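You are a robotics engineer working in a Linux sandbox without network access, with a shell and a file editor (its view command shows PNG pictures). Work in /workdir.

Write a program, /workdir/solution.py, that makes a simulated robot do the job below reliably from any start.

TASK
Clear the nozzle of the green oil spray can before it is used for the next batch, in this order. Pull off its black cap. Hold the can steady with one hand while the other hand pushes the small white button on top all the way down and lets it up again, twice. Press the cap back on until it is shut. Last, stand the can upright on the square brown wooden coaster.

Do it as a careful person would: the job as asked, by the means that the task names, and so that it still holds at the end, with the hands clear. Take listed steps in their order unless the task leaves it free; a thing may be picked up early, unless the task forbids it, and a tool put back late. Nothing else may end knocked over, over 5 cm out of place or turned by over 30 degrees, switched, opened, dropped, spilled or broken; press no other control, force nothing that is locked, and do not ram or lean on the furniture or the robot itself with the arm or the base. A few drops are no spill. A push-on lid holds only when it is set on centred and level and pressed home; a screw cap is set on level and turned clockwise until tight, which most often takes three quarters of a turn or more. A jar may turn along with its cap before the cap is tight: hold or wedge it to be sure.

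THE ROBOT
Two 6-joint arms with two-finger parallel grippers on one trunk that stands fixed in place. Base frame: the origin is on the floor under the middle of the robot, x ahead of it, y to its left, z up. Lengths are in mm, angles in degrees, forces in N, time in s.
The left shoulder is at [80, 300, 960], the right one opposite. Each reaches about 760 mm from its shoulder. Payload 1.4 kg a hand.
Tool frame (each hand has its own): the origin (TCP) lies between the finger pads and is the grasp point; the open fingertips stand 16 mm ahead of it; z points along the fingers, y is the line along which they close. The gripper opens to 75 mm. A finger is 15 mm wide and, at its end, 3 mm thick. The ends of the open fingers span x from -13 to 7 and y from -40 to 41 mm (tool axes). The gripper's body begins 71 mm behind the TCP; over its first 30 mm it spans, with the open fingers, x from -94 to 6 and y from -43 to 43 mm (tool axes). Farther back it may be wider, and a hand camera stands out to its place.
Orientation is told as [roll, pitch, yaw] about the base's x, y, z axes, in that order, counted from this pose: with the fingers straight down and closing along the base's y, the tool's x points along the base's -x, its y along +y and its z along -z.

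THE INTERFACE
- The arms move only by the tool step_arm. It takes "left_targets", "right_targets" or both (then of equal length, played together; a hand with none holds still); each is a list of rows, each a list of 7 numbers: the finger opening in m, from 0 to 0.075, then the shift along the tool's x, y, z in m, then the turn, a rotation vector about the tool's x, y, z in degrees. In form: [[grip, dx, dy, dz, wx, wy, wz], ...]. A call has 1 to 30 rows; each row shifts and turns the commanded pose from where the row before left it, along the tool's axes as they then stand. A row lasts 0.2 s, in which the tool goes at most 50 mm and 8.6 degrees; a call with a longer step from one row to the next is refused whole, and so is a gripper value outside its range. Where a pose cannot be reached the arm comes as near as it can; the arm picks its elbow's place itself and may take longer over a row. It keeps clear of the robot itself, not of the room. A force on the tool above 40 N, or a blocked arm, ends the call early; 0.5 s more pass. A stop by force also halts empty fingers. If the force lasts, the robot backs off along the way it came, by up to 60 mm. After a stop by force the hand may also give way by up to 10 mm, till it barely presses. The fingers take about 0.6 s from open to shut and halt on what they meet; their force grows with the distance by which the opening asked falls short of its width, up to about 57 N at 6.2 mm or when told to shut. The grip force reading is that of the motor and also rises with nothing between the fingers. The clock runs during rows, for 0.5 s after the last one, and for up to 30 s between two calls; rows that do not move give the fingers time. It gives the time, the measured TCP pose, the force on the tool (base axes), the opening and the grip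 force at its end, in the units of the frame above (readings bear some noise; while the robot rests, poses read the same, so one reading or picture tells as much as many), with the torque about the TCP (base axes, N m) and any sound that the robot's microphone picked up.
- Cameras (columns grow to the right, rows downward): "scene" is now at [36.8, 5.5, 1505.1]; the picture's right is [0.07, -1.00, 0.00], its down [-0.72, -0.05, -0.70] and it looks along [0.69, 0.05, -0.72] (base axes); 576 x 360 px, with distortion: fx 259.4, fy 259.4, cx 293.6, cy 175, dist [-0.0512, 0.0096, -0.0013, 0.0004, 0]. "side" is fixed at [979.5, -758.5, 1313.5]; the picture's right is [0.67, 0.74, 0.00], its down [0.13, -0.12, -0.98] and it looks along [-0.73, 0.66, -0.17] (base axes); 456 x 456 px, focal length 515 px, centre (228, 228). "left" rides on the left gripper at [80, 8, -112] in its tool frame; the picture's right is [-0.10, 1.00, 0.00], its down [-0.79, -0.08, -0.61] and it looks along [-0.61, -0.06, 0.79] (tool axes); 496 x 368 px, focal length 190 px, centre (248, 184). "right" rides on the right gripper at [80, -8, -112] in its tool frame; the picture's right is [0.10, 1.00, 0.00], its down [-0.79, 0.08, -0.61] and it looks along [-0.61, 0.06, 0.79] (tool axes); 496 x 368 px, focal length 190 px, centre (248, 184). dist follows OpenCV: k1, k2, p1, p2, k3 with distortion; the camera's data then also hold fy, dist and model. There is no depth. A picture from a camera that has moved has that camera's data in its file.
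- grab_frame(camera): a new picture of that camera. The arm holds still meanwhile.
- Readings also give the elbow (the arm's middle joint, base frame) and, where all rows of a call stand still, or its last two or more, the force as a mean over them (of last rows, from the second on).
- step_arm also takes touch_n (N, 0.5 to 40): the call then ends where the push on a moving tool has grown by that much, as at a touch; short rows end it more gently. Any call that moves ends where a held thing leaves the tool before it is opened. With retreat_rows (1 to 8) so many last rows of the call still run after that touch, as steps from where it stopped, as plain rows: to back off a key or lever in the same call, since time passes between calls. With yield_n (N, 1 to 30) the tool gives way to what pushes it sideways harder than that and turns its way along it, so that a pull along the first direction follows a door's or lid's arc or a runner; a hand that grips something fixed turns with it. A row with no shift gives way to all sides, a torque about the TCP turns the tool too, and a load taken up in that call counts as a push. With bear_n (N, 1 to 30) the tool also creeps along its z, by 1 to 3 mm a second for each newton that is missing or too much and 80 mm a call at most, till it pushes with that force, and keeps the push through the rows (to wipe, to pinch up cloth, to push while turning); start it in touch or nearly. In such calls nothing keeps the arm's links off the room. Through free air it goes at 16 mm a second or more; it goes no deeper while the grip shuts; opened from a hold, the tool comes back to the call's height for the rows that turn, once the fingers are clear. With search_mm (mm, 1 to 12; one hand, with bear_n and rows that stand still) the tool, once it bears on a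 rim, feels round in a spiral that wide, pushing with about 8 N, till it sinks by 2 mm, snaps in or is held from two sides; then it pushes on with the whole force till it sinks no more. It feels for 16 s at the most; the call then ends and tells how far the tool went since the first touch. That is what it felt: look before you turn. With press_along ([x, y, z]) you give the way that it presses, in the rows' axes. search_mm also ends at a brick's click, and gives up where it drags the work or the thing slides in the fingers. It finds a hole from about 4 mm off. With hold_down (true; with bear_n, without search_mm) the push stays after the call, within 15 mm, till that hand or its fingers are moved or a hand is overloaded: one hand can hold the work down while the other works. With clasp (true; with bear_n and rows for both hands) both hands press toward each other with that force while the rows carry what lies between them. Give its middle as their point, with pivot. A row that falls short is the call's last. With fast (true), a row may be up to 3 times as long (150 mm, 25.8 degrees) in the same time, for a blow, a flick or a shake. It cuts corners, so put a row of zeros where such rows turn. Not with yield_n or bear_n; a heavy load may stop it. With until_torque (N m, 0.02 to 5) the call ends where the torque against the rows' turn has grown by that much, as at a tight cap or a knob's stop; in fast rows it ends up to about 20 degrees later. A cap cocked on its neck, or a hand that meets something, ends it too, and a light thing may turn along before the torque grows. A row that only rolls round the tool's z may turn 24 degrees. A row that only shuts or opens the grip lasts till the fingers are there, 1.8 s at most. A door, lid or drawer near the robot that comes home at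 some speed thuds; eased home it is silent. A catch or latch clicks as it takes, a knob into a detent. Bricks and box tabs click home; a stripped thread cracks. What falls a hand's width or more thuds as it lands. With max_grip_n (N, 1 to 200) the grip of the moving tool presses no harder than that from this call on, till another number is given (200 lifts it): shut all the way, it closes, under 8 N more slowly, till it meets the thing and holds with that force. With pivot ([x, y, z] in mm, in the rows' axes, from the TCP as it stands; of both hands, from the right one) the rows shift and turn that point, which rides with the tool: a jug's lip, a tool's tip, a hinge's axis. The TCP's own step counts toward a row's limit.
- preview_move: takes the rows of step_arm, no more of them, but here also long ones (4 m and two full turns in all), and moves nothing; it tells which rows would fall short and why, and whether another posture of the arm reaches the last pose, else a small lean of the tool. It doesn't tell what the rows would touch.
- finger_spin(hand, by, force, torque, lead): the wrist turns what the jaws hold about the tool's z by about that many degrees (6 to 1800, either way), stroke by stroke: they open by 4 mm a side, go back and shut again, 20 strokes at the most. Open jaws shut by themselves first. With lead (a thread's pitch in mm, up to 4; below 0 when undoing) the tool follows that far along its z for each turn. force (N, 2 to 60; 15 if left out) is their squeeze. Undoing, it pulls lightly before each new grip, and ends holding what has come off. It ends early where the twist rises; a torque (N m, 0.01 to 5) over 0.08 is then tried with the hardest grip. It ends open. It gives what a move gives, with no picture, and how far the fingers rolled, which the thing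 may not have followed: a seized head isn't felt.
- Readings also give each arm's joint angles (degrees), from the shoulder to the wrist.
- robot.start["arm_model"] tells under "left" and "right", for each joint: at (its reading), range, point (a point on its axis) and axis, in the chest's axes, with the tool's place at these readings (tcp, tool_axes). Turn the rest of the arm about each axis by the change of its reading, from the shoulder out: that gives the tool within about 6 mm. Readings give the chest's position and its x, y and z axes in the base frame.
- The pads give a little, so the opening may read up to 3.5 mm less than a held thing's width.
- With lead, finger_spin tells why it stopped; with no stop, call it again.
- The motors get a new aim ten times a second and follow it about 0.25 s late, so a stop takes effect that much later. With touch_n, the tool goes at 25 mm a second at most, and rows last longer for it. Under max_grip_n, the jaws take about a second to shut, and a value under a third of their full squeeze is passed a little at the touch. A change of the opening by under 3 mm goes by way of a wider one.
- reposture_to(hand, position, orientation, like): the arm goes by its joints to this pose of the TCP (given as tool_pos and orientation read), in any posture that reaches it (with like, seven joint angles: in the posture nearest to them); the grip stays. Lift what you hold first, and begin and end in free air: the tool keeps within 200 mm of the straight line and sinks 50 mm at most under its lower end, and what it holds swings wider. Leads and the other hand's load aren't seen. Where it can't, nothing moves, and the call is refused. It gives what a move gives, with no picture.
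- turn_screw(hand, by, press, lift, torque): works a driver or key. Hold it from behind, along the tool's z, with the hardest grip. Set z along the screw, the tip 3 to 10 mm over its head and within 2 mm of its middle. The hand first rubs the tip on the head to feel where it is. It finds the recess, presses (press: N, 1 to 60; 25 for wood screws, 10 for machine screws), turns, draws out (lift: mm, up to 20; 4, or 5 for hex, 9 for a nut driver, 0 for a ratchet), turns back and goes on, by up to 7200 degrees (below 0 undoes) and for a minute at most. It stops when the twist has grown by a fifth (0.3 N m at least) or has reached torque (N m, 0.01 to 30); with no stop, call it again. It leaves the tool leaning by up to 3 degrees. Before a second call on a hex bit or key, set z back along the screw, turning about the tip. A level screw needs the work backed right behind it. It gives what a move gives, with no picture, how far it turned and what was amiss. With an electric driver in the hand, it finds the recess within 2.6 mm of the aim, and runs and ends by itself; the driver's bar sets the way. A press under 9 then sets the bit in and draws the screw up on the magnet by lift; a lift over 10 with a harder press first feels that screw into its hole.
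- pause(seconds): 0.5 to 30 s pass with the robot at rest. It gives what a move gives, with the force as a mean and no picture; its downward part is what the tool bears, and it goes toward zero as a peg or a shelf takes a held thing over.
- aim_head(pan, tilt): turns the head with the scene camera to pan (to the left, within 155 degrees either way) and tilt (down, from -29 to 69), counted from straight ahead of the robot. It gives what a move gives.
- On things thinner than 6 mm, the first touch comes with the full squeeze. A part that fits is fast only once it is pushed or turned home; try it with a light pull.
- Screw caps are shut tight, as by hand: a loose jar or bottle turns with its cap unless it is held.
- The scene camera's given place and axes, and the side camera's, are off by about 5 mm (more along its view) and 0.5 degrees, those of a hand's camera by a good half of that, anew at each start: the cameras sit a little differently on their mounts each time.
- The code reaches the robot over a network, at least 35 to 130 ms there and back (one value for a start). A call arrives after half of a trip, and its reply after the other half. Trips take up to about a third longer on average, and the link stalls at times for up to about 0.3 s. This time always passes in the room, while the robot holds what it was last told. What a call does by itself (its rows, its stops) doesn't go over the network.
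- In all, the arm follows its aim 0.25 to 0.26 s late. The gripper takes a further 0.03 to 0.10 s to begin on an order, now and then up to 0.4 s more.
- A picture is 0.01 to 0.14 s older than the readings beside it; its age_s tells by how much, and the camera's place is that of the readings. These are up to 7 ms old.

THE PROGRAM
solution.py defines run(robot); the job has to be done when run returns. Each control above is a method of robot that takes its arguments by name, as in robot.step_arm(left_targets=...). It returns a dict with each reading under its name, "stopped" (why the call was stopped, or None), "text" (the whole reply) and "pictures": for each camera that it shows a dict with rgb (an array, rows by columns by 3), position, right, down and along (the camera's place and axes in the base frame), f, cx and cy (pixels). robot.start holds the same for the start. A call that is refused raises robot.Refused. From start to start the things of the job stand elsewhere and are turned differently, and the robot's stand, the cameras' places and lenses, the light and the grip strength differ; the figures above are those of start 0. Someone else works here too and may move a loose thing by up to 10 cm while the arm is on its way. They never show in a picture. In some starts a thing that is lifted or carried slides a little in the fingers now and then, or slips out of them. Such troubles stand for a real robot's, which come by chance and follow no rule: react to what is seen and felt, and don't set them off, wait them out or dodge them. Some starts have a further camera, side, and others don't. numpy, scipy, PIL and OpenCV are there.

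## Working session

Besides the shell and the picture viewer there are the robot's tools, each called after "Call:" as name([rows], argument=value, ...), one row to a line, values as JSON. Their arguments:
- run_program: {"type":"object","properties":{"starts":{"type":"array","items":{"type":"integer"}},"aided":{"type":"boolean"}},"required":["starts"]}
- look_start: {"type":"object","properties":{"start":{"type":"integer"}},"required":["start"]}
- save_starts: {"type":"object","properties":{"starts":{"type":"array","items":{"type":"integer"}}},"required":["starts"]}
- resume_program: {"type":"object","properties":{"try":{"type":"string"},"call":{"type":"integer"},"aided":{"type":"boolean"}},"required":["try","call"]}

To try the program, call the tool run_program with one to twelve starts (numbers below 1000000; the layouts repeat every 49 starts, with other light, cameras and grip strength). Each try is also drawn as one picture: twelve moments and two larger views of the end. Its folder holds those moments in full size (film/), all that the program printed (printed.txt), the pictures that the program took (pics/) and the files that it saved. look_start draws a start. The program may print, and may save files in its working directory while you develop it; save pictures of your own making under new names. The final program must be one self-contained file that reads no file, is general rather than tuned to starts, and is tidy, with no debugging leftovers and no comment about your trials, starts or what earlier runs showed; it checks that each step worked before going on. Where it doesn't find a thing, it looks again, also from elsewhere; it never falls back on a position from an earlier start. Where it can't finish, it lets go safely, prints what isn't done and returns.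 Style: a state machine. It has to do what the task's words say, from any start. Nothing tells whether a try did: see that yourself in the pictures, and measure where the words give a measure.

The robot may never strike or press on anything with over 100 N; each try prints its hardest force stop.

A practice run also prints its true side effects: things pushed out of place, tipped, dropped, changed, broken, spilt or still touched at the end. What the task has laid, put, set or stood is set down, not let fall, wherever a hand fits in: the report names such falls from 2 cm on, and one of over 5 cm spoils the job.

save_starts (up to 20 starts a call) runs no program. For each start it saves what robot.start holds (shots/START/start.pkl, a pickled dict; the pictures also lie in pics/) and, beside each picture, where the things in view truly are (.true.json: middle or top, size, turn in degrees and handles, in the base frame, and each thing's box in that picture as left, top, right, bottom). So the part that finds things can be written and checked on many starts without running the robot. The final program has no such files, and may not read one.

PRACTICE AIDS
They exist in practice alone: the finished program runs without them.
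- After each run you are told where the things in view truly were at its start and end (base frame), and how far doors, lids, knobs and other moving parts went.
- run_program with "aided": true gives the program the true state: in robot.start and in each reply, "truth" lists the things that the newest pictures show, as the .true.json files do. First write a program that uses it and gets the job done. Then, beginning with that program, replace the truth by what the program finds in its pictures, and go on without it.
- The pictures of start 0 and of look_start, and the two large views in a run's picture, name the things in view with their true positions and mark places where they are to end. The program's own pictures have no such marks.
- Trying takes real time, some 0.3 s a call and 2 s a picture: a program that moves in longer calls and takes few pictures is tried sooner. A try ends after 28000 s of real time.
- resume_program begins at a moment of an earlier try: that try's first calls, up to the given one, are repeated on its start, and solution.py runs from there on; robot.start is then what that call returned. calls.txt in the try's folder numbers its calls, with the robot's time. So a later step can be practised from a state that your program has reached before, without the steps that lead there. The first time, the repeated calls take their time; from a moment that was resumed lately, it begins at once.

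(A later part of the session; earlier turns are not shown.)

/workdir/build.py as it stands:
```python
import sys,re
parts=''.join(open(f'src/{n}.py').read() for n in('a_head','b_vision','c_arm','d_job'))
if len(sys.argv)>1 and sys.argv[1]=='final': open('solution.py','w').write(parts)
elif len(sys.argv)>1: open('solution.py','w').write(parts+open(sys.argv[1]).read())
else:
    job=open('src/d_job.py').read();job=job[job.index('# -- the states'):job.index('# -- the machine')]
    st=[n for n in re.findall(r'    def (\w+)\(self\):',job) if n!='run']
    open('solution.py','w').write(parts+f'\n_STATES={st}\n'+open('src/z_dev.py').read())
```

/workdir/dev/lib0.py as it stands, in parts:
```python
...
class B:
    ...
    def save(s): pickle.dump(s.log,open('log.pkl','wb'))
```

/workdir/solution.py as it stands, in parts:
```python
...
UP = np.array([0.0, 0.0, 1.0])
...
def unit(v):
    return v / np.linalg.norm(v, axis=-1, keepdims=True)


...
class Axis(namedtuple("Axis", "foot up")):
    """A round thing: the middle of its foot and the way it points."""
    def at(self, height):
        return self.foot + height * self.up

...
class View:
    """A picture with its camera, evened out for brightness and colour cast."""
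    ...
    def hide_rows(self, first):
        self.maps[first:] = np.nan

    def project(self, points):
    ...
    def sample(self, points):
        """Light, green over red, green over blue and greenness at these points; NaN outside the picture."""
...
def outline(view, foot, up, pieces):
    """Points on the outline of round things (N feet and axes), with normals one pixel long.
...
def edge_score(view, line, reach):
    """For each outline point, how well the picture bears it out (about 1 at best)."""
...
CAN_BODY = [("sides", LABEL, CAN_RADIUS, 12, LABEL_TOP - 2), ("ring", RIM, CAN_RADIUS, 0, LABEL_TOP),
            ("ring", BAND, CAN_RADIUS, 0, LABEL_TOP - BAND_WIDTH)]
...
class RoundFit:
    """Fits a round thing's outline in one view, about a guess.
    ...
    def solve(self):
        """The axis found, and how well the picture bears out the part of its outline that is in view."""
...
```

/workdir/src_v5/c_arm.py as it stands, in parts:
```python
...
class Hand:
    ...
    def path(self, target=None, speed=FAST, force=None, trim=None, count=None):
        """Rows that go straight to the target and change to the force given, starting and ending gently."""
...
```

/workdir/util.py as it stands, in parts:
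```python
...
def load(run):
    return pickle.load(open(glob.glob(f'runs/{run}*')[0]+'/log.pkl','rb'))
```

```bash
cd /workdir && ls runs/052_start530 runs/052_start530/pics | head -120 && cat runs/052_start530/calls.txt | sed -n 85,190p
```

```text
runs/052_start530:
calls.txt
film
film.png
pics
printed.txt
solution.py

runs/052_start530/pics:
000_left.json
000_left.png
000_right.json
000_right.png
000_scene.json
000_scene.png
000_side.json
000_side.png
005_scene.json
005_scene.png
007_right.json
007_right.png
012_right.json
012_right.png
016_right.json
016_right.png
019_right.json
019_right.png
025_right.json
025_right.png
029_right.json
029_right.png
032_right.json
032_right.png
042_right.json
042_right.png
046_right.json
046_right.png
056_right.json
056_right.png
059_right.json
059_right.png
064_right.json
064_right.png
070_right.json
070_right.png
073_right.json
073_right.png
077_left.json
077_left.png
079_left.json
079_left.png
085_left.json
085_left.png
092_left.json
092_left.png
096_left.json
096_left.png
100_left.json
100_left.png
107_left.json
107_left.png
112_left.json
112_left.png
115_left.json
115_left.png
131_scene.json
131_scene.png
133_right.json
133_right.png
137_right.json
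137_right.png
139_right.json
139_right.png
144_right.json
144_right.png
146_right.json
146_right.png
151_left.json
151_left.png
156_left.json
156_left.png
171_scene.json
171_scene.png
173_right.json
173_right.png
176_right.json
176_right.png
180_right.json
180_right.png
184_right.json
184_right.png
189_left.json
189_left.png
193_left.json
193_left.png
208_scene.json
208_scene.png
210_right.json
210_right.png
214_right.json
214_right.png
216_right.json
216_right.png
222_right.json
222_right.png
227_right.json
227_right.png
232_left.json
232_left.png
246_scene.json
246_scene.png
248_right.json
248_right.png
251_right.json
251_right.png
254_right.json
254_right.png
259_left.json
259_left.png
273_scene.json
85 100.1 s step_arm
86 100.8 s step_arm
87 101.6 s step_arm
88 103.2 s step_arm
89 104.8 s step_arm
90 104.8 s grab_frame
91 107.9 s step_arm
92 109.7 s step_arm
93 113.3 s step_arm
94 113.3 s grab_frame
95 115.4 s step_arm
96 116.1 s step_arm
97 116.2 s grab_frame
98 117.8 s step_arm
99 118.6 s step_arm
100 119.5 s step_arm
101 120.9 s step_arm
102 122.9 s step_arm
103 124.0 s step_arm
104 127.6 s step_arm
105 128.4 s step_arm
106 129.6 s step_arm
107 131.5 s step_arm
108 132.7 s step_arm
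109 137.5 s step_arm
110 137.5 s grab_frame
111 143.3 s step_arm
112 143.3 s grab_frame
113 145.7 s step_arm
114 146.7 s step_arm
115 146.7 s grab_frame
116 148.1 s step_arm
117 148.2 s grab_frame
118 149.4 s step_arm
119 150.2 s step_arm
120 151.0 s step_arm
121 151.7 s step_arm
122 151.8 s grab_frame
123 153.1 s step_arm
124 153.1 s grab_frame
125 154.7 s step_arm
126 156.1 s step_arm
127 159.7 s step_arm
128 159.7 s grab_frame
129 161.1 s step_arm
130 162.5 s step_arm
131 163.2 s step_arm
132 163.3 s grab_frame
133 164.9 s step_arm
134 165.7 s step_arm
135 166.5 s step_arm
136 168.2 s step_arm
137 170.2 s step_arm
138 171.4 s step_arm
139 174.9 s step_arm
140 175.7 s step_arm
141 177.3 s step_arm
142 179.2 s step_arm
143 180.4 s step_arm
144 185.2 s step_arm
145 185.2 s grab_frame
146 190.6 s step_arm
147 190.7 s grab_frame
148 193.1 s step_arm
149 194.1 s step_arm
150 194.1 s grab_frame
151 195.7 s step_arm
152 196.5 s step_arm
153 196.5 s grab_frame
154 197.9 s step_arm
155 198.7 s step_arm
156 199.5 s step_arm
157 199.5 s grab_frame
158 201.2 s step_arm
159 202.5 s step_arm
160 206.1 s step_arm
161 206.2 s grab_frame
162 207.7 s step_arm
163 208.8 s step_arm
164 209.6 s step_arm
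165 209.7 s grab_frame
166 211.3 s step_arm
167 212.0 s step_arm
168 212.8 s step_arm
169 214.2 s step_arm
170 216.1 s step_arm
171 217.3 s step_arm
172 220.9 s step_arm
173 221.6 s step_arm
174 222.8 s step_arm
175 224.8 s step_arm
176 225.9 s step_arm
177 230.7 s step_arm
178 230.8 s grab_frame
179 236.2 s step_arm
180 236.3 s grab_frame
181 237.7 s step_arm
182 239.6 s step_arm
183 240.6 s step_arm
184 240.6 s grab_frame
185 242.2 s step_arm
186 242.3 s grab_frame
187 243.9 s step_arm
188 244.7 s step_arm
189 245.7 s step_arm
190 246.6 s step_arm
```

View /workdir/runs/052_start530/film.png

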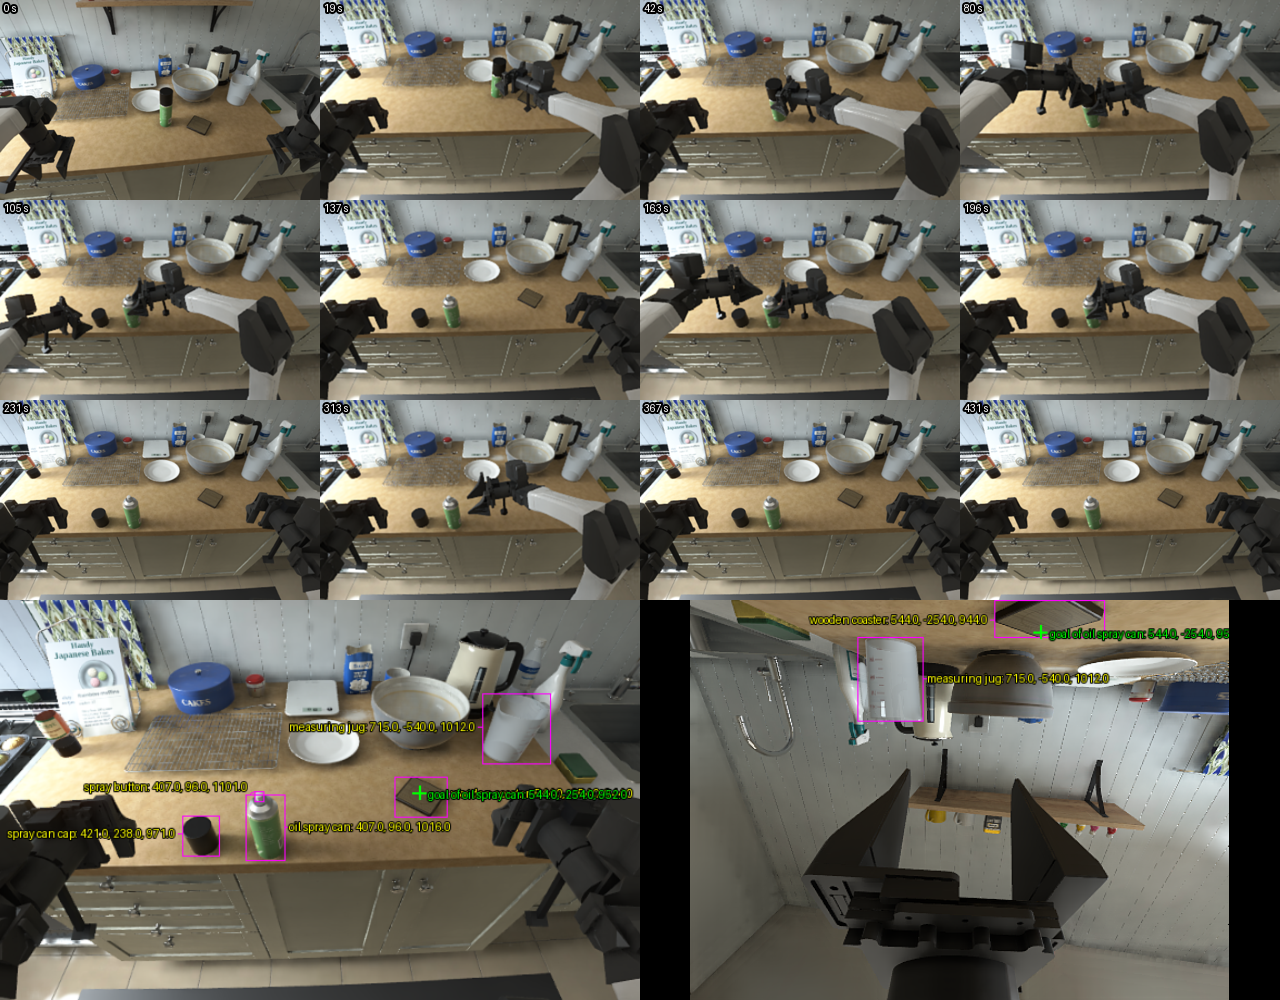

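```bash
cd /workdir && ls runs/052_start530/pics | grep left.png | tr '\n' ' ' && python - <<'E'
from PIL import Image,ImageDraw
import glob
fs=[f'runs/052_start530/pics/{n}_left.png' for n in('100','107','112','115','151','156','189','193','227')]
import os
fs=[f for f in fs if os.path.exists(f)]+sorted(glob.glob('runs/052_start530/pics/2[3-9]*_left.png'))[:1]
W=Image.new('RGB',(496*3,368*3))
for i,f in enumerate(fs[:9]):
    im=Image.open(f).convert('RGB');ImageDraw.Draw(im).text((4,4),f[-12:],fill='yellow');W.paste(im,(496*(i%3),368*(i//3)))
W.save('v/530_left.png')
E
cat runs/052_start530/pics/115_left.json; cat show.py | head -40
```

```text
000_left.png 077_left.png 079_left.png 085_left.png 092_left.png 096_left.png 100_left.png 107_left.png 112_left.png 115_left.png 151_left.png 156_left.png 189_left.png 193_left.png 232_left.png 259_left.png 295_left.png 299_left.png 337_left.png 340_left.png 345_left.png 347_left.png 354_left.png {"position": [358.1, 245.0, 1080.8], "right": [0.9241, 0.3748, 0.0752], "down": [-0.222, 0.3661, 0.9038], "along": [0.3112, -0.8518, 0.4215], "f": 190.3, "cx": 248.0, "cy": 184.0, "age_s": 0.042}exec(open('vt.py').read())
# show.py RUN start:n ...
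ims=[];run=int(sys.argv[1])
for a in sys.argv[2:]:
    s,n=map(int,a.split(':'))
    L=pickle.load(open(f'runs/{run:03d}_start{s}/log.pkl','rb'))
    es=[e for e in L if e[0]=='fit' and e[1]<=n];e=[x for x in es if x[1]==es[-1][1]][0]
    p=e[2][1];v=View(p);d=e[3]
    im=draw(p,v,Axis(*d['guess']),d['pieces'],col=(255,0,0))
    im=draw(p,v,Axis(*d['out']),d['pieces'],im=im)
    ims.append(cv2.rotate(im[:640,220:780],cv2.ROTATE_180));print(s,e[1],round(d['q'],2),end='; ')
mont(ims,4,'v/a.png',1600)
```

View /workdir/v/530_left.png

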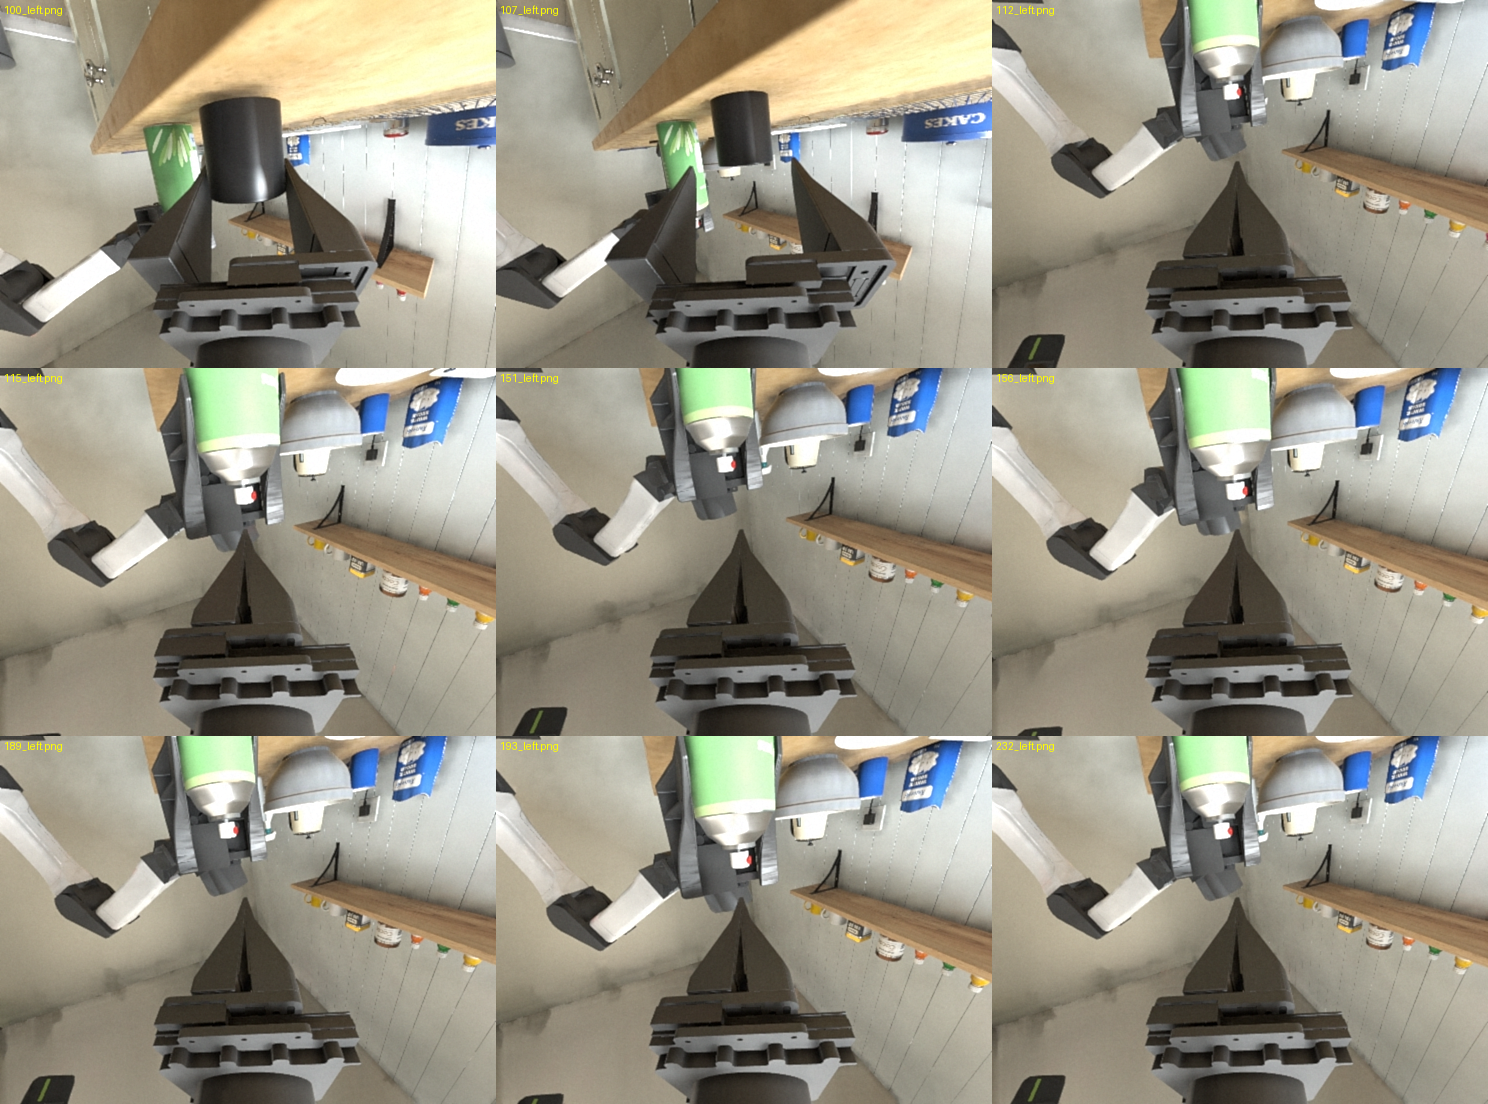

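```bash
cd /workdir && cat vt.py | head -40; cat > t48.py <<'E'
import json,sys,glob,numpy as np
from PIL import Image
exec(open('solution.py').read())
np.set_printoptions(precision=2,suppress=True,linewidth=200)
def pic(f):
    p=json.load(open(f[:-4]+'.json'));p['rgb']=np.array(Image.open(f).convert('RGB'));return p
for n in ('112','115','151','156','189','193','232','259','345','347','354'):
    p=pic(f'runs/052_start530/pics/{n}_left.png');v=View(p);v.hide_rows(250)
    F=RoundFit(v,CAN_BODY,Axis(np.array([407,96,940.]),UP),174,np.array([14,14,4]),13)
    th,q=F.solve()
    line=outline(v,th.foot[None],th.up[None],CAN_BODY);e=edge_score(v,line,1.5)[0];iv=np.isfinite(v.sample(line.points)[0,0])
    ins=v.sample(line.points-3*line.normals)[:,0]
    px=v.project(th.at(105)+28*unit((v.origin-th.foot)*[1,1,0])).astype(int)
    print(n,round(q,2),th.at(130),th.up,[ (int(iv[line.parts==k].sum()),round(float(e[(line.parts==k)&iv].mean()),2),round(float(np.nanmean(ins[3][line.parts==k])),2)) for k in range(4)],p['rgb'][px[1],px[0]],v.maps[px[1],px[0]])
E
python t48.py
```

```text
import pickle,glob,time,sys
exec(open('src/a_head.py').read()+open('src/b_vision.py').read())
from mont import mont
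from kin import rot_of
np.set_printoptions(precision=2,suppress=True,linewidth=170)
def frames(run):
    L=pickle.load(open(glob.glob(f'runs/{run}*')[0]+'/log.pkl','rb'));last=None;truth={}
    for k,e in enumerate(L):
        tag,r=e[:2]
        if 'left_tool_pos' in r: last=r
        for t in r.get('truth') or []: truth[t['name']]=t
        for c,p in (r.get('pictures') or {}).items():
            yield k,tag,c,p,last,dict(truth)
def draw(p,view,ax,pieces,sc=2,flip=True,im=None,col=(0,0,255)):
    if im is None: im=cv2.resize(p['rgb'][:,:,::-1],None,fx=sc,fy=sc,interpolation=cv2.INTER_CUBIC)
    l=outline(view,ax.foot[None],ax.up[None],pieces)
    for q in view.project(l.points[0]):
        if np.abs(q).max()<2000: cv2.circle(im,tuple(np.round(((q+.5)*sc-.5)*8).astype(int)),8,col,-1,cv2.LINE_AA,3)
    return im
def log(run): return pickle.load(open(glob.glob(f'runs/{int(run):03d}_*')[0]+'/log.pkl','rb'))
def crop(p,v,P,r=45,sc=4):
    u=np.round(v.project(np.array(P,float)[None])[0]).astype(int);im=cv2.copyMakeBorder(p['rgb'][:,:,::-1],r,r,r,r,0)
    return cv2.resize(im[u[1]:u[1]+2*r,u[0]:u[0]+2*r],None,fx=sc,fy=sc,interpolation=cv2.INTER_CUBIC)
def fits(run):
    for f in sorted(glob.glob(f'runs/{int(run):03d}_*/log.pkl')):
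        for e in pickle.load(open(f,'rb')):
            if e[0]=='fit': yield int(f.split('start')[1].split('/')[0]),e[1],e[2][0],e[2][1],e[3],e[4]
def refit(p,d,pieces=None):
    f=RoundFit(View(p),pieces or d['pieces'],Axis(*d['guess']),d['height'],(d['spread'][0],d['spread'][2],np.degrees(d['spread'][3])),45);return f
112 0.47 [ 412.59   98.19 1070.08] [ 0.03 -0.02  1.  ] [(8, 0.6, 0.63), (9, 0.66, 0.92), (14, 0.17, 0.23), (14, 0.58, 0.83)] [203 254 193] [5.14 0.2  0.24 1.  ]
115 0.46 [ 411.27  100.8  1071.78] [ 0.03 -0.01  1.  ] [(10, 0.75, 0.26), (11, 0.72, 0.98), (14, 0.13, 0.18), (14, 0.37, 0.57)] [219 255 210] [5.12 0.14 0.17 0.55]
151 0.5 [ 407.6   100.05 1071.97] [0.01 0.01 1.  ] [(8, 0.68, 0.71), (9, 0.66, 0.89), (14, 0.16, 0.2), (14, 0.64, 0.9)] [200 255 190] [5.15 0.22 0.26 1.  ]
156 0.41 [ 405.61  103.69 1074.88] [-0.04  0.07  1.  ] [(10, 0.65, 0.16), (11, 0.77, 0.87), (14, 0.08, 0.1), (14, 0.29, 0.45)] [216 255 206] [5.11 0.15 0.17 0.62]
189 0.46 [ 404.4   101.26 1072.55] [0.01 0.02 1.  ] [(7, 0.71, 0.58), (8, 0.74, 0.87), (14, 0.14, 0.17), (14, 0.5, 0.71)] [39 34 28] [nan nan nan nan]
193 0.43 [ 404.65  100.06 1074.1 ] [-0.03  0.04  1.  ] [(10, 0.65, 0.24), (11, 0.76, 0.94), (14, 0.11, 0.15), (14, 0.31, 0.48)] [212 253 202] [5.11 0.16 0.19 0.71]
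232 0.44 [ 406.06   96.64 1071.29] [ 0.01 -0.01  1.  ] [(8, 0.66, 0.42), (9, 0.72, 0.9), (14, 0.15, 0.16), (14, 0.43, 0.64)] [215 255 206] [5.13 0.15 0.18 0.7 ]
259 0.39 [ 401.3   100.05 1074.58] [-0.04  0.05  1.  ] [(9, 0.62, 0.22), (9, 0.73, 0.89), (14, 0.12, 0.12), (14, 0.28, 0.41)] [223 255 213] [5.11 0.12 0.15 0.41]
345 0.55 [ 401.86   98.   1072.88] [0.02 0.   1.  ] [(9, 0.73, 0.44), (10, 0.79, 0.99), (14, 0.19, 0.24), (14, 0.61, 0.85)] [197 254 187] [5.14 0.23 0.26 1.  ]
347 0.47 [ 401.97   99.36 1072.93] [0.01 0.02 1.  ] [(8, 0.72, 0.2), (9, 0.78, 0.97), (14, 0.14, 0.19), (14, 0.46, 0.68)] [210 255 199] [5.13 0.18 0.2  0.86]
354 0.38 [ 401.81   99.85 1073.49] [0.   0.02 1.  ] [(5, 0.69, 0.03), (6, 0.74, 0.83), (14, 0.16, 0.15), (14, 0.33, 0.48)] [99 99 96] [nan nan nan nan]
```

```bash
cd /workdir && python - <<'E'
import numpy as np
from PIL import Image
for n,x in (('156',245),('259',245),('151',222)):
    a=np.array(Image.open(f'runs/052_start530/pics/{n}_left.png').convert('RGB'))
    print(n,[tuple(int(c) for c in a[y,x]) for y in (range(52,92,3) if n!='151' else range(30,64,3))])
E
cat src/z_dev.py; python build.py
```

```text
156 [(234, 255, 220), (231, 255, 220), (228, 253, 218), (248, 255, 239), (254, 255, 253), (255, 255, 255), (255, 255, 255), (255, 255, 254), (251, 250, 241), (254, 255, 254), (254, 255, 255), (255, 255, 255), (255, 255, 255), (255, 255, 255)]
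259 [(169, 163, 151), (172, 167, 155), (167, 162, 152), (171, 166, 154), (170, 164, 155), (171, 164, 153), (141, 136, 125), (136, 132, 124), (42, 40, 35), (40, 39, 35), (40, 39, 36), (41, 41, 38), (40, 38, 37), (41, 39, 37)]
151 [(211, 255, 195), (208, 255, 195), (208, 254, 195), (252, 255, 230), (255, 255, 241), (255, 255, 237), (211, 210, 184), (255, 255, 247), (254, 255, 255), (255, 255, 255), (254, 253, 254), (253, 251, 252)]


# ---- development logging
import pickle as _pk, re as _re, traceback as _tb
np.set_printoptions(precision=1, suppress=True, linewidth=200)
_LOG = []
_OUT = open('dev.txt', 'w')
def _p(*a): print(*a, file=_OUT, flush=True)
_T = {}
class _Spy:
    def __init__(s, r):
        s._r = r; s.start = r.start; s.Refused = r.Refused; s.last = r.start; s.n = 0; s.pic = None
    def __getattr__(s, name):
        def call(**kw):
            r = getattr(s._r, name)(**kw); s.n += 1
            if 'left_tool_pos' in r: s.last = r
            for t in r.get('truth') or []: _T[t['name']] = t
            for c, p in (r.get('pictures') or {}).items(): s.pic = (c, p)
            n = [l for l in r['text'].split('\n') if not l.startswith(('left_', 'right_', 'chest', 'head', 't:', 'left joints', 'right joints')) and l.strip()]
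            if name == 'step_arm' and (n or r['stopped']): _p(f'  #{s.n}', r['stopped'], n)
            _LOG.append(('call', s.n, name, {k: v for k, v in r.items() if k not in ('pictures', 'text', 'arm_model')}, dict(_T)))
            return r
        return call
def _truth():
    return ' '.join(f"{k[-6:]}{[int(v) for v in _T[k]['centre']]}t{_T[k].get('tilt')}" for k in ('oil spray can', 'spray can cap', 'wooden coaster') if k in _T)
_run0 = run
def run(robot):
    spy = _Spy(robot)
    solve = RoundFit.solve
    def solve2(self):
        a, q = solve(self)
        _LOG.append(('fit', spy.n, spy.pic, dict(pieces=self.pieces, guess=tuple(self.guess), height=self.height, spread=self.spread, out=tuple(a), q=q, state=st[0], last={k: v for k, v in spy.last.items() if k not in ('pictures', 'text', 'arm_model')}), dict(_T)))
        _p(f'  #{spy.n} fit', spy.pic[0], a.at(self.height), 'd', a.at(self.height) - self.guess.at(self.height), 'lean', np.degrees(a.up[:2]), f'q {q:.2f}')
        return a, q
    RoundFit.solve = solve2
    look = Body.look
    def look2(self, camera):
        v = look(self, camera)
        if camera == 'scene': _LOG.append(('scene', spy.n, spy.pic, dict(state=st[0]), dict(_T)))
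        return v
    Body.look = look2
    play = Body.play
    def play2(self, rows, **k):
        try: return play(self, rows, **k)
        finally:
            for h in rows: _LOG.append(('move', spy.n, h.name, dict(aim=tuple(h.aim), pose=tuple(h.pose), force=h.force, trim=h.trim, state=st[0], w=h.width), dict(_T)))
    Body.play = play2
    check = Load.has_slid
    def check2(self):
        old = self.now; r = check(self)
        if r: _p('  SLID', self.now.at(self.height) - old.at(self.height), angle_between(self.now.up, old.up)); print(f'#{spy.n} slid {(self.now.at(self.height) - old.at(self.height))[0]:.0f}', end='; ')
        return r
    Load.has_slid = check2
    st = ['']
    def wrap(name):
        f = getattr(Job, name)
        def g(self, *a, **k):
            st[0] = name
            _p(f"#{spy.n} t={spy.last['t']:.0f} {name}", _truth())
            try: return f(self, *a, **k)
            except Setback as e:
                _p('  SETBACK', e); print(f'#{spy.n}', name, end=' '); raise
        g.__name__ = name
        setattr(Job, name, g)
    src = _STATES
    for name in src: wrap(name)
    try: _run0(spy)
    except Exception: print(_tb.format_exc())
    finally:
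        _p(f"#{spy.n} t={spy.last['t']:.0f} end", _truth())
        _pk.dump(_LOG, open('log.pkl', 'wb'))
```

Call:
run_program(starts=[525], aided=true)

```text
start 525: the program ran to its end; ended at 329 s after 275 calls; force stops 0; side effects: none; picture: runs/053_start525/film.png
truly, at the start (base frame, mm): oil spray can middle [584.0, 125.0, 1016.0], turned 115.0 degrees; wooden coaster middle [519.0, -67.0, 944.0], turned 50.0 degrees; spray can cap middle [584.0, 125.0, 1104.0], turned 115.0 degrees; sponge middle [650.0, -525.0, 926.0]
truly, at the end (base frame, mm): oil spray can middle [515.0, -65.0, 1025.0], turned 128.0 degrees; wooden coaster middle [519.0, -67.0, 944.0], turned 50.0 degrees; spray can cap middle [515.0, -65.0, 1113.0], turned 135.0 degrees; measuring jug middle [715.0, -340.0, 1012.0], turned -70.0 degrees; sponge middle [650.0, -525.0, 926.0]
truly, parts that move: kitchen scale tare button slides from 0 (shut) to 2 (open) mm: -0 at the start, -0 to -0 on the way, -0 at the end; spray button slides from 0 (shut) to 3 (open) mm: -0 at the start, -0 to 2.5 on the way, -0 at the end
#26 slid 25; #166 shut_cap Setback: the cap did not snap shut
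Done.
```

```bash
cd /workdir && python build.py final && cat t34.py t37.py lg.py && sed -n '/fetch_cap/,$p' runs/053_start525/dev.txt | head -70
```

```text
import pickle,sys,glob,numpy as np
np.set_printoptions(precision=1,suppress=True,linewidth=200)
rows=[]
def lean(u,az):
    f=np.array([np.cos(az),np.sin(az),0]);s=np.array([-np.sin(az),np.cos(az),0]);return np.degrees([u@f,u@s])
for pat in sys.argv[1:]:
  for f in sorted(glob.glob(f'runs/{pat}_*/log.pkl')):
    L=pickle.load(open(f,'rb'));take=None;pull=None;prev=None;pfit=None
    for i,e in enumerate(L):
        if e[0]=='fit':
            d=e[3]
            if d['state']=='pull_cap': pfit=d['out'][1]
            if d['state']=='fetch_cap' and d['last']['left_gripper_width']>65: ffit=d['out'][1]
            if d['state']=='shut_cap':
                if len(d['pieces'])==3 and d['pieces'][0][1]==3:
                    from scipy.spatial.transform import Rotation as Ro
                    R=Ro.from_euler('xyz',d['last']['left_orientation'],degrees=True).as_matrix()*[-1,1,-1];inhand=R.T@d['out'][1]
                else: cfit=d['out'][1]
        if e[0]!='move' or e[2]!='left': continue
        d=e[3]
        if d['state']=='fetch_cap' and prev['w']>65 and d['w']<62: take=d['pose'][1]
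        if d['state']=='shut_cap' and d['force'][2]<-1 and prev['force'][2]==0:
            # the call before the last approach
            k=[x for x in L[:i] if x[0]=='move' and x[2]=='left'][-2];R=k[3]['pose'][1];T=k[4]
            az=np.arctan2(R[1,2],R[0,2]);off=np.array(T['spray can cap']['centre'])-T['oil spray can']['centre']
            ok=e[4]['spray can cap']['tilt']<4
            rows.append([int(f[5:8]),int(f.split('start')[1].split('/')[0]),ok,T['spray can cap']['tilt'],*np.radians(lean(off,az)),*lean(R@take.T@[0,0,1.],az),*lean(R@inhand,az),*lean(cfit,az),*lean(pfit,az),*lean(R@take.T@ffit,az),T['oil spray can']['tilt']])
        prev=d
A=np.array(rows,float);np.save('shut.npy',A)
print(len(A),'fails',(A[:,2]==0).sum())
print('run start ok tilt | off f,s | grav f,s | cap f,s | can f,s | pull f,s | fetchfit f,s')
print(A[(A[:,2]==0)|(A[:,3]>=5)])
print('mean',A[:,3:].mean(0));print('sd  ',A[:,3:].std(0))
t=A[:,3];G,C,K,P,F=A[:,6:8],A[:,8:10],A[:,10:12],A[:,12:14],A[:,14:16]
for n,v in (('grav',G),('cap-can',C-K),('cap-pull',C-P),('fetch-pull',F-P),('cap',C)):
    m=np.linalg.norm(v,axis=1);print(n,'rms',np.sqrt(np.mean((m-t)**2)).round(2),'corr',np.corrcoef(m,t)[0,1].round(2))
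from scipy.optimize import least_squares
def pred(p): return p[0]*G+p[1]*C+p[2]*K+p[3]*P+p[4]*F+p[5:7]
r=min((least_squares(lambda p:np.sqrt(np.sum(pred(p)**2,1)+p[7]**2)-t,np.r_[x,0,0,1.]) for x in ([1,0,0,0,0],[0,1,0,-1,0],[.5,.5,-.2,-.3,0])),key=lambda r:r.cost)
print(r.x.round(2).tolist(),np.sqrt(np.mean(r.fun**2)).round(2))
import pickle,sys,glob,numpy as np
from scipy.spatial.transform import Rotation as Ro
np.set_printoptions(precision=2,suppress=True,linewidth=200)
rows=[]
def P(r): return np.array(r['left_tool_pos']),Ro.from_euler('xyz',r['left_orientation'],degrees=True).as_matrix()*[-1,1,-1]
for pat in sys.argv[1:]:
  for f in sorted(glob.glob(f'runs/{pat}_*/log.pkl')):
    L=pickle.load(open(f,'rb'));take=None;prev=None;cf=[]
    for i,e in enumerate(L):
        if e[0]=='fit':
            d=e[3]
            if d['state']=='fetch_cap' and d['last']['left_gripper_width']>65: ffit=d['out'];cf=[]
            if d['state']=='shut_cap':
                if len(d['pieces'])==3 and d['pieces'][0][1]==3:
                    p,R=P(d['last']);inh=(R.T@(d['out'][0]-p),R.T@d['out'][1])
                else: cf.append(d['out'])
        if e[0]!='move' or e[2]!='left': continue
        d=e[3]
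        if d['state']=='fetch_cap' and prev['w']>65 and d['w']<62: take=d['pose']
        if d['state']=='shut_cap' and d['force'][2]<-1 and prev['force'][2]==0 and len(cf)>1:
            ks=[x for x in L[:i] if x[0]=='move' and x[2]=='left'];k=ks[-2];p,R=k[3]['pose'];T=k[4]
            az=np.arctan2(R[1,2],R[0,2]);B=np.array([[np.cos(az),np.sin(az),0],[-np.sin(az),np.cos(az),0]])
            G=R@take[1].T@[0,0,1.]
            off=B@(np.array(T['spray can cap']['centre'])-31*G-T['oil spray can']['centre'])
            seat=[c[0]+133*c[1] for c in cf]
            f1=p+R@take[1].T@(ffit[0]-take[0]);f2=p+R@inh[0]
            g1=p+R@take[1].T@(ffit[0]+48*ffit[1]-take[0])-48*G;g2=p+R@(inh[0]+48*inh[1])-48*G
            h1=p+R@take[1].T@(ffit[0]+20*ffit[1]-take[0])-20*G;h2=p+R@(inh[0]+20*inh[1])-20*G
            rows.append([e[4]['spray can cap']['tilt']<4,*off,*(B@(f2-seat[-1])),*(B@(f1-seat[-1])),*(B@(g2-seat[-1])),*(B@(g1-seat[-1])),*(B@(seat[0]-seat[-1])),*(B@(ks[-1][3]['pose'][0]-p)),*np.degrees(B@cf[-1][1]),*np.degrees(B@G),*(B@(h2-seat[-1])),*(B@(h1-seat[-1]))])
        prev=d
A=np.array(rows,float);print(len(A));off=A[:,1:3]
N=['inhand foot','fetch foot','inhand 48','fetch 48','seat0-seat1','descent','canlean','G','inhand20','fetch20']
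for j,n in enumerate(N):
    v=A[:,3+2*j:5+2*j];print(f'{n:12s} mean',v.mean(0),'sd',v.std(0),'| true-est mean',(off-v).mean(0),'sd',(off-v).std(0))
print(np.sort(off[A[:,0]==1,0]).round(1));print(off[A[:,0]==0])
for k in (0,1):
  for S in ([0,1],[0,1,4],[0,1,4,6],[0,1,4,6,7],[0,1,2,3,4,6,7]):
    X=np.c_[np.ones(len(A)),A[:,[3+2*j+k for j in S]]];b=np.linalg.lstsq(X,off[:,k],rcond=None)[0];print(k,S,b,(X@b-off[:,k]).std().round(2))
import pickle,sys,numpy as np
from scipy.spatial.transform import Rotation as Rot
np.set_printoptions(precision=0,suppress=True,linewidth=200)
def ang(R):
    z=R[:,2];return np.degrees([np.arctan2(z[1],z[0]),-np.arcsin(z[2]),np.arcsin(R[2,1])])
def f(v): return '('+' '.join(f'{x:.0f}' for x in v)+')'
L=pickle.load(open(f'runs/{int(sys.argv[1]):03d}_start{sys.argv[2]}/log.pkl','rb'));a,b=int(sys.argv[3]),int(sys.argv[4]);last=None
for e in L:
    if e[0]=='call' and 'left_force' in e[3]: last=e[3]
    if not a<=e[1]<=b: continue
    T=e[4];tr=' '.join(f"{k[-3:]}{f(T[k]['centre'])}t{T[k].get('tilt')}" for k in('oil spray can','spray can cap') if k in T)
    if 'spray button' in T: tr+=f" btn{T['spray button'].get('now')}"
    if e[0]=='move':
        d=e[3];print(e[1],e[2][0],'aim',f(d['aim'][0]),'err',f(d['pose'][0]-d['aim'][0]),f(ang(d['pose'][1])-ang(d['aim'][1])),'trim',f(d['trim'][:3]),'F',f'{d["force"][2]:.0f}','read',f(last[e[2]+'_force']),'w',d['w'],tr)
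    if e[0]=='fit':
        d=e[3];o=d['out'];print(e[1],'fit',f(o[0]+d['height']*o[1]),f(np.degrees(o[1][:2])),round(d['q'],2))
#130 t=161 fetch_cap ay can[411, 97, 1016]t0 an cap[429, 217, 971]t0 oaster[519, -67, 944]t0
  #133 fit left [442.  213.9 997. ] d [19.   1.4  9. ] lean [-7.8 -0.1] q 0.89
  #135 fit left [ 430.8  210.9 1002. ] d [-11.2  -3.    4.9] lean [-5.5 -2.3] q 0.80
  #139 fit left [ 430.2  210.3 1003.3] d [-0.5 -0.6  1.3] lean [-5.4 -2.3] q 0.84
  #144 fit left [ 427.8  212.  1003.2] d [-2.5  1.7 -0.1] lean [-5.7 -0.5] q 0.85
  #147 fit left [ 427.6  213.1 1003.8] d [-0.1  1.2  0.6] lean [-6.  -0.5] q 0.86
  #150 fit left [ 423.3  212.7 1025. ] d [-3.6 -0.4 16.4] lean [-6.2 -0.5] q 0.77
#151 t=180 shut_cap ay can[411, 97, 1016]t0 an cap[427, 217, 998]t1 oaster[519, -67, 944]t0
  #153 fit left [ 365.2  171.6 1172.2] d [-3.3  0.5 16.3] lean [-6.6  1.8] q 0.65
  #154 fit left [ 412.9   93.9 1090.1] d [3.1 1.1 1.7] lean [-6.7  1.5] q 0.59
  #159 fit left [ 414.1   91.8 1088.7] d [ 1.3 -2.1 -1.4] lean [-8.   1.1] q 0.63
  SETBACK the cap did not snap shut
#166 t=200 recover ay can[411, 97, 1016]t0 an cap[410, 98, 1106]t1 oaster[519, -67, 944]t0
#168 t=202 park_cap ay can[411, 97, 1016]t0 an cap[410, 98, 1106]t1 oaster[519, -67, 944]t0
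  #170 fit left [ 396.4  102.2 1186.7] d [-4.7  5.  13. ] lean [-9.6 10.4] q 0.56
  #173 fit left [ 423.3  225.9 1044.5] d [-2.8  0.5 14.5] lean [-8.1  0.5] q 0.76
  #176 fit left [ 427.   228.5 1018.8] d [-2.5  0.4 14.6] lean [-7.3 -0.1] q 0.78
  #183 fit left [ 432.5  230.  1004.4] d [ 4.9  2.5 -2.8] lean [-5.8 -2. ] q 0.87
#184 t=222 fetch_cap ay can[410, 97, 1016]t0 an cap[431, 233, 971]t0 oaster[519, -67, 944]t0
  #187 fit left [444.6 232.1 997.3] d [19.1  3.6  9.3] lean [-7.6 -0.6] q 0.89
  #191 fit left [ 433.5  228.2 1002.1] d [-11.1  -3.9   4.7] lean [-5.6 -2.8] q 0.84
  #194 fit left [ 433.2  227.  1003.2] d [-0.3 -1.2  1.2] lean [-5.2 -2.8] q 0.85
  #198 fit left [ 430.8  228.3 1003.1] d [-2.3  1.3 -0.1] lean [-5.6 -0.8] q 0.88
  #202 fit left [ 430.1  230.4 1003.9] d [-0.7  2.1  0.8] lean [-5.9 -0.7] q 0.84
  #205 fit left [ 427.5  229.7 1024.9] d [-3.6 -1.4 15. ] lean [-5.2 -0.1] q 0.72
#206 t=243 shut_cap ay can[410, 97, 1016]t0 an cap[430, 233, 996]t0 oaster[519, -67, 944]t0
  #208 fit left [ 367.8  170.3 1170.6] d [-4.  -0.5 15.1] lean [-4.9  1.9] q 0.64
  #209 fit left [ 411.2   94.1 1090.3] d [-2.9  2.2  1.5] lean [-6.8  1.7] q 0.60
  #214 fit left [ 414.3   86.8 1086.8] d [ 3.1 -7.3 -3.5] lean [-7.3  1.4] q 0.62
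  #218 None ['heard: snap']
#219 t=261 let_go ay can[411, 95, 1016]t0 an cap[411, 95, 1105]t1 oaster[519, -67, 944]t0
#229 t=280 survey ay can[410, 95, 1016]t0 an cap[410, 95, 1104]t0 oaster[519, -67, 944]t0
#230 t=280 stand_can ay can[410, 95, 1016]t0 an cap[410, 95, 1104]t0 oaster[519, -67, 944]t0
  #232 fit right [ 438.5  115.2 1043.4] d [34.  22.2 11.4] lean [-2.5 -0.3] q 0.73
  #235 fit right [ 431.5  114.  1047.2] d [-7.  -1.3  3.8] lean [-3.3 -1.8] q 0.74
  #237 fit right [ 426.2  109.5 1045.5] d [-5.3 -4.4 -1.7] lean [-3.3  0.4] q 0.64
  #241 fit right [ 420.7  108.5 1043.7] d [-5.5 -1.1 -1.8] lean [-1.2  2.4] q 0.63
  #245 fit right [ 422.5  108.1 1044.8] d [ 1.8 -0.4  1.1] lean [-0.7  3.1] q 0.68
  #248 fit right [ 422.1  110.7 1048.1] d [-1.3  3.9 16.1] lean [-0.7  4.8] q 0.53
  #252 fit right [ 439.2   86.1 1065.8] d [-1.5  2.9 16.4] lean [-1.2  3.3] q 0.48
  #255 fit right [ 455.8   56.2 1062.9] d [-1.   3.6 16.2] lean [-0.7  4.8] q 0.51
  #258 fit right [ 475.    28.3 1066.3] d [-1.9  2.6 15.3] lean [-1.   4.2] q 0.50
  #262 fit right [ 524.9  -55.8 1075.3] d [-2.7  0.7 14.3] lean [-2.3  2.5] q 0.48
  #266 fit right [ 527.3  -52.8 1065.3] d [-2.3  2.2 14.1] lean [-1.1  3.9] q 0.48
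#274 t=329 survey ay can[515, -65, 1025]t0 an cap[515, -65, 1113]t0 oaster[519, -67, 944]t0
#275 t=329 end ay can[515, -65, 1025]t0 an cap[515, -65, 1113]t0 oaster[519, -67, 944]t0
```

```bash
cd /workdir && python lg.py 53 525 156 169; python lg.py 53 525 211 221; cat > t49.py <<'E'
import pickle,sys,glob,numpy as np
np.set_printoptions(precision=1,suppress=True,linewidth=200)
rows=[]
for pat in sys.argv[1:]:
  for f in sorted(glob.glob(f'runs/{pat}_*/log.pkl')):
    L=pickle.load(open(f,'rb'));prev=None;last=None
    txt=open(f.replace('log.pkl','dev.txt')).read()
    for i,e in enumerate(L):
        if e[0]=='call' and 'left_force' in e[3]: last=e[3]
        if e[0]!='move' or e[2]!='left': continue
        d=e[3]
        if d['state']=='shut_cap' and d['force'][2]<-1 and prev['force'][2]==0:
            snap=any(f"#{e[1]+k} None ['heard: snap" in txt for k in (0,1))
            T=e[4]
            rows.append([int(f[5:8]),int(f.split('start')[1].split('/')[0]),snap,T['spray can cap']['centre'][2],T['spray can cap']['tilt'],prev['pose'][0][2]-prev['aim'][0][2],d['pose'][0][2]-d['aim'][0][2],d['trim'][2],last['left_force'][2],pT['spray can cap']['centre'][2],d['aim'][0][0]])
        prev=d;pT=e[4]
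A=np.array(rows,float)
print('run start snap capz tilt err_before err_after trim F capz_before x');print(len(A));print(A[A[:,2]==0]);print(A.mean(0),A.std(0));print(A[np.argsort(-A[:,6])[:14]])
E
python t49.py 03? 04? 05?
```

```text
156 l aim (397 109 1186) err (-3 1 0) (-0 0 -0) trim (0 0 3) F 0 read (-3 0 -3) w 57.6 can(411 97 1016)t0 cap(404 109 1156)t12 btn-0.0
157 l aim (404 100 1162) err (-1 1 4) (-0 -1 0) trim (0 0 3) F 0 read (-3 1 -3) w 57.6 can(411 97 1016)t0 cap(408 104 1135)t2 btn-0.0
158 l aim (404 100 1162) err (-0 0 0) (-0 0 -0) trim (1 -1 0) F 0 read (-1 -0 -0) w 57.6 can(411 97 1016)t0 cap(408 103 1132)t2 btn-0.0
159 fit (414 92 1089) (-8 1) 0.63
160 l aim (405 98 1152) err (-1 0 2) (-0 1 -0) trim (1 -1 0) F 0 read (1 1 2) w 57.6 can(411 97 1016)t0 cap(410 102 1123)t2 btn-0.0
161 l aim (405 98 1152) err (2 -0 -3) (0 1 -0) trim (2 -1 -1) F 0 read (0 1 -0) w 57.6 can(411 97 1016)t0 cap(412 101 1118)t2 btn-0.0
162 l aim (405 98 1152) err (3 -0 -3) (0 0 0) trim (0 -1 1) F 0 read (3 -0 0) w 57.6 can(411 97 1016)t0 cap(413 101 1118)t2 btn-0.0
163 l aim (405 98 1152) err (1 -0 -3) (0 0 -0) trim (-2 -0 4) F 0 read (-0 1 -2) w 57.6 can(411 97 1016)t0 cap(411 100 1118)t2 btn-0.0
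164 l aim (408 98 1136) err (-1 0 4) (-0 0 0) trim (-2 -0 4) F 0 read (3 -0 3) w 57.6 can(411 97 1016)t0 cap(411 99 1109)t2 btn-0.0
165 l aim (408 98 1136) err (-2 -0 -2) (-1 0 -1) trim (-2 -0 4) F -5 read (0 -1 4) w 57.6 can(411 97 1016)t0 cap(410 98 1105)t1 btn-0.0
166 l aim (408 98 1136) err (-2 -1 1) (-1 -0 -0) trim (-2 -0 4) F 0 read (0 -1 -0) w 57.6 can(411 97 1016)t0 cap(410 98 1106)t1 btn-0.0
167 l aim (405 96 1137) err (-0 -0 0) (-0 -0 -0) trim (-2 -0 4) F 0 read (3 -1 4) w 57.6 can(411 97 1016)t0 cap(410 98 1106)t1 btn-0.0
168 r aim (416 108 1041) err (0 0 0) (-0 -0 -0) trim (-0 -1 2) F 0 read (4 3 2) w 54.4 can(411 97 1016)t0 cap(410 98 1106)t1 btn-0.0
169 l aim (397 107 1185) err (0 -1 -1) (0 0 0) trim (-2 -0 4) F 0 read (2 -0 2) w 57.6 can(411 97 1016)t0 cap(406 102 1153)t12 btn-0.0
211 l aim (397 109 1188) err (-3 1 0) (-0 0 0) trim (-0 0 3) F 0 read (-2 1 -1) w 57.3 can(410 96 1016)t0 cap(402 109 1156)t12 btn-0.0
212 l aim (404 100 1162) err (-1 1 3) (0 -1 0) trim (-0 0 3) F 0 read (-2 1 -3) w 57.3 can(410 96 1016)t0 cap(407 104 1135)t0 btn-0.0
213 l aim (404 100 1162) err (-1 0 2) (0 -0 0) trim (1 -1 0) F 0 read (-2 0 0) w 57.3 can(410 96 1016)t0 cap(408 104 1133)t0 btn-0.0
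214 fit (414 87 1087) (-7 1) 0.62
215 l aim (408 92 1151) err (-2 0 4) (0 0 1) trim (1 -1 0) F 0 read (2 2 3) w 57.3 can(410 96 1016)t0 cap(411 97 1124)t1 btn-0.0
216 l aim (408 92 1151) err (1 -0 -0) (0 0 0) trim (2 -1 -4) F 0 read (-3 1 -2) w 57.3 can(410 96 1016)t0 cap(412 96 1119)t1 btn-0.0
217 l aim (410 92 1135) err (-1 -3 3) (-1 -0 -1) trim (2 -1 -4) F 0 read (2 1 5) w 56.5 can(411 96 1016)t0 cap(411 95 1106)t2 btn-0.0
218 l aim (410 92 1135) err (-1 -2 -1) (-1 0 -0) trim (2 -1 -4) F -5 read (-3 1 3) w 56.4 can(411 96 1016)t0 cap(411 95 1105)t1 btn-0.0
219 l aim (410 92 1135) err (-1 -3 0) (-1 -0 -0) trim (2 -1 -4) F 0 read (-3 1 -0) w 56.4 can(411 95 1016)t0 cap(411 95 1105)t1 btn-0.0
220 l aim (409 90 1136) err (-0 -0 0) (0 0 0) trim (2 -1 -4) F 0 read (0 1 3) w 56.4 can(411 95 1016)t0 cap(411 95 1105)t1 btn-0.0
221 l aim (409 90 1136) err (2 1 -0) (1 -0 0) trim (2 -1 -4) F 0 read (-2 1 -2) w 75.0 can(410 95 1016)t0 cap(410 95 1105)t0 btn-0.0
run start snap capz tilt err_before err_after trim F capz_before x
36
[[  45.   406.     0.  1102.     9.     1.2   -5.2    2.5    0.3 1107.   417.2]
 [  45.   406.     0.  1102.     7.     2.5   -5.5    0.5    3.8 1109.   418.5]
 [  53.   525.     0.  1105.     1.     3.7   -1.5    4.3    4.2 1109.   407.7]]
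[  43.1  327.5    0.9 1104.7    1.4    2.4   -1.7    1.5    3.3 1106.9  446.3] [  7.6 147.8   0.3   0.7   2.    1.7   1.5   3.5   3.    1.3  46. ]
[[  51.   400.     1.  1105.     0.     3.8    1.1    4.9    1.  1106.   511.8]
 [  39.   123.     1.  1105.     3.     6.5    1.     3.     3.8 1108.   411.6]
 [  51.   516.     1.  1105.     2.     3.3    0.3    0.2    7.5 1106.   452.6]
 [  50.   516.     1.  1105.     0.     3.     0.2    0.5    0.7 1106.   450.7]
 [  45.   411.     1.  1105.     0.     7.1    0.    -2.2    3.4 1111.   417.4]
 [  51.   401.     1.  1105.     0.     6.3   -0.3    9.9    1.8 1110.   502.6]
 [  30.   142.     1.  1105.     1.     3.1   -0.3    2.1    0.4 1106.   409.7]
 [  30.   138.     1.  1105.     2.     3.1   -0.4   -1.1    7.8 1106.   413.8]
 [  46.   401.     1.  1105.     0.     2.    -0.8    5.6    4.2 1106.   501.3]
 [  51.   514.     1.  1105.     0.     2.6   -0.8    6.5   -1.  1106.   546.8]
 [  45.   407.     1.  1104.     3.     2.6   -0.8   -1.9    6.  1107.   460.5]
 [  39.   315.     1.  1105.     1.     3.    -0.8    6.4    0.9 1107.   506.9]
 [  51.   411.     1.  1105.     0.     4.5   -0.9   -0.1    0.1 1109.   407.2]
 [  46.   411.     1.  1105.     0.     1.5   -1.1   -3.2    4.1 1106.   403.4]]
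```

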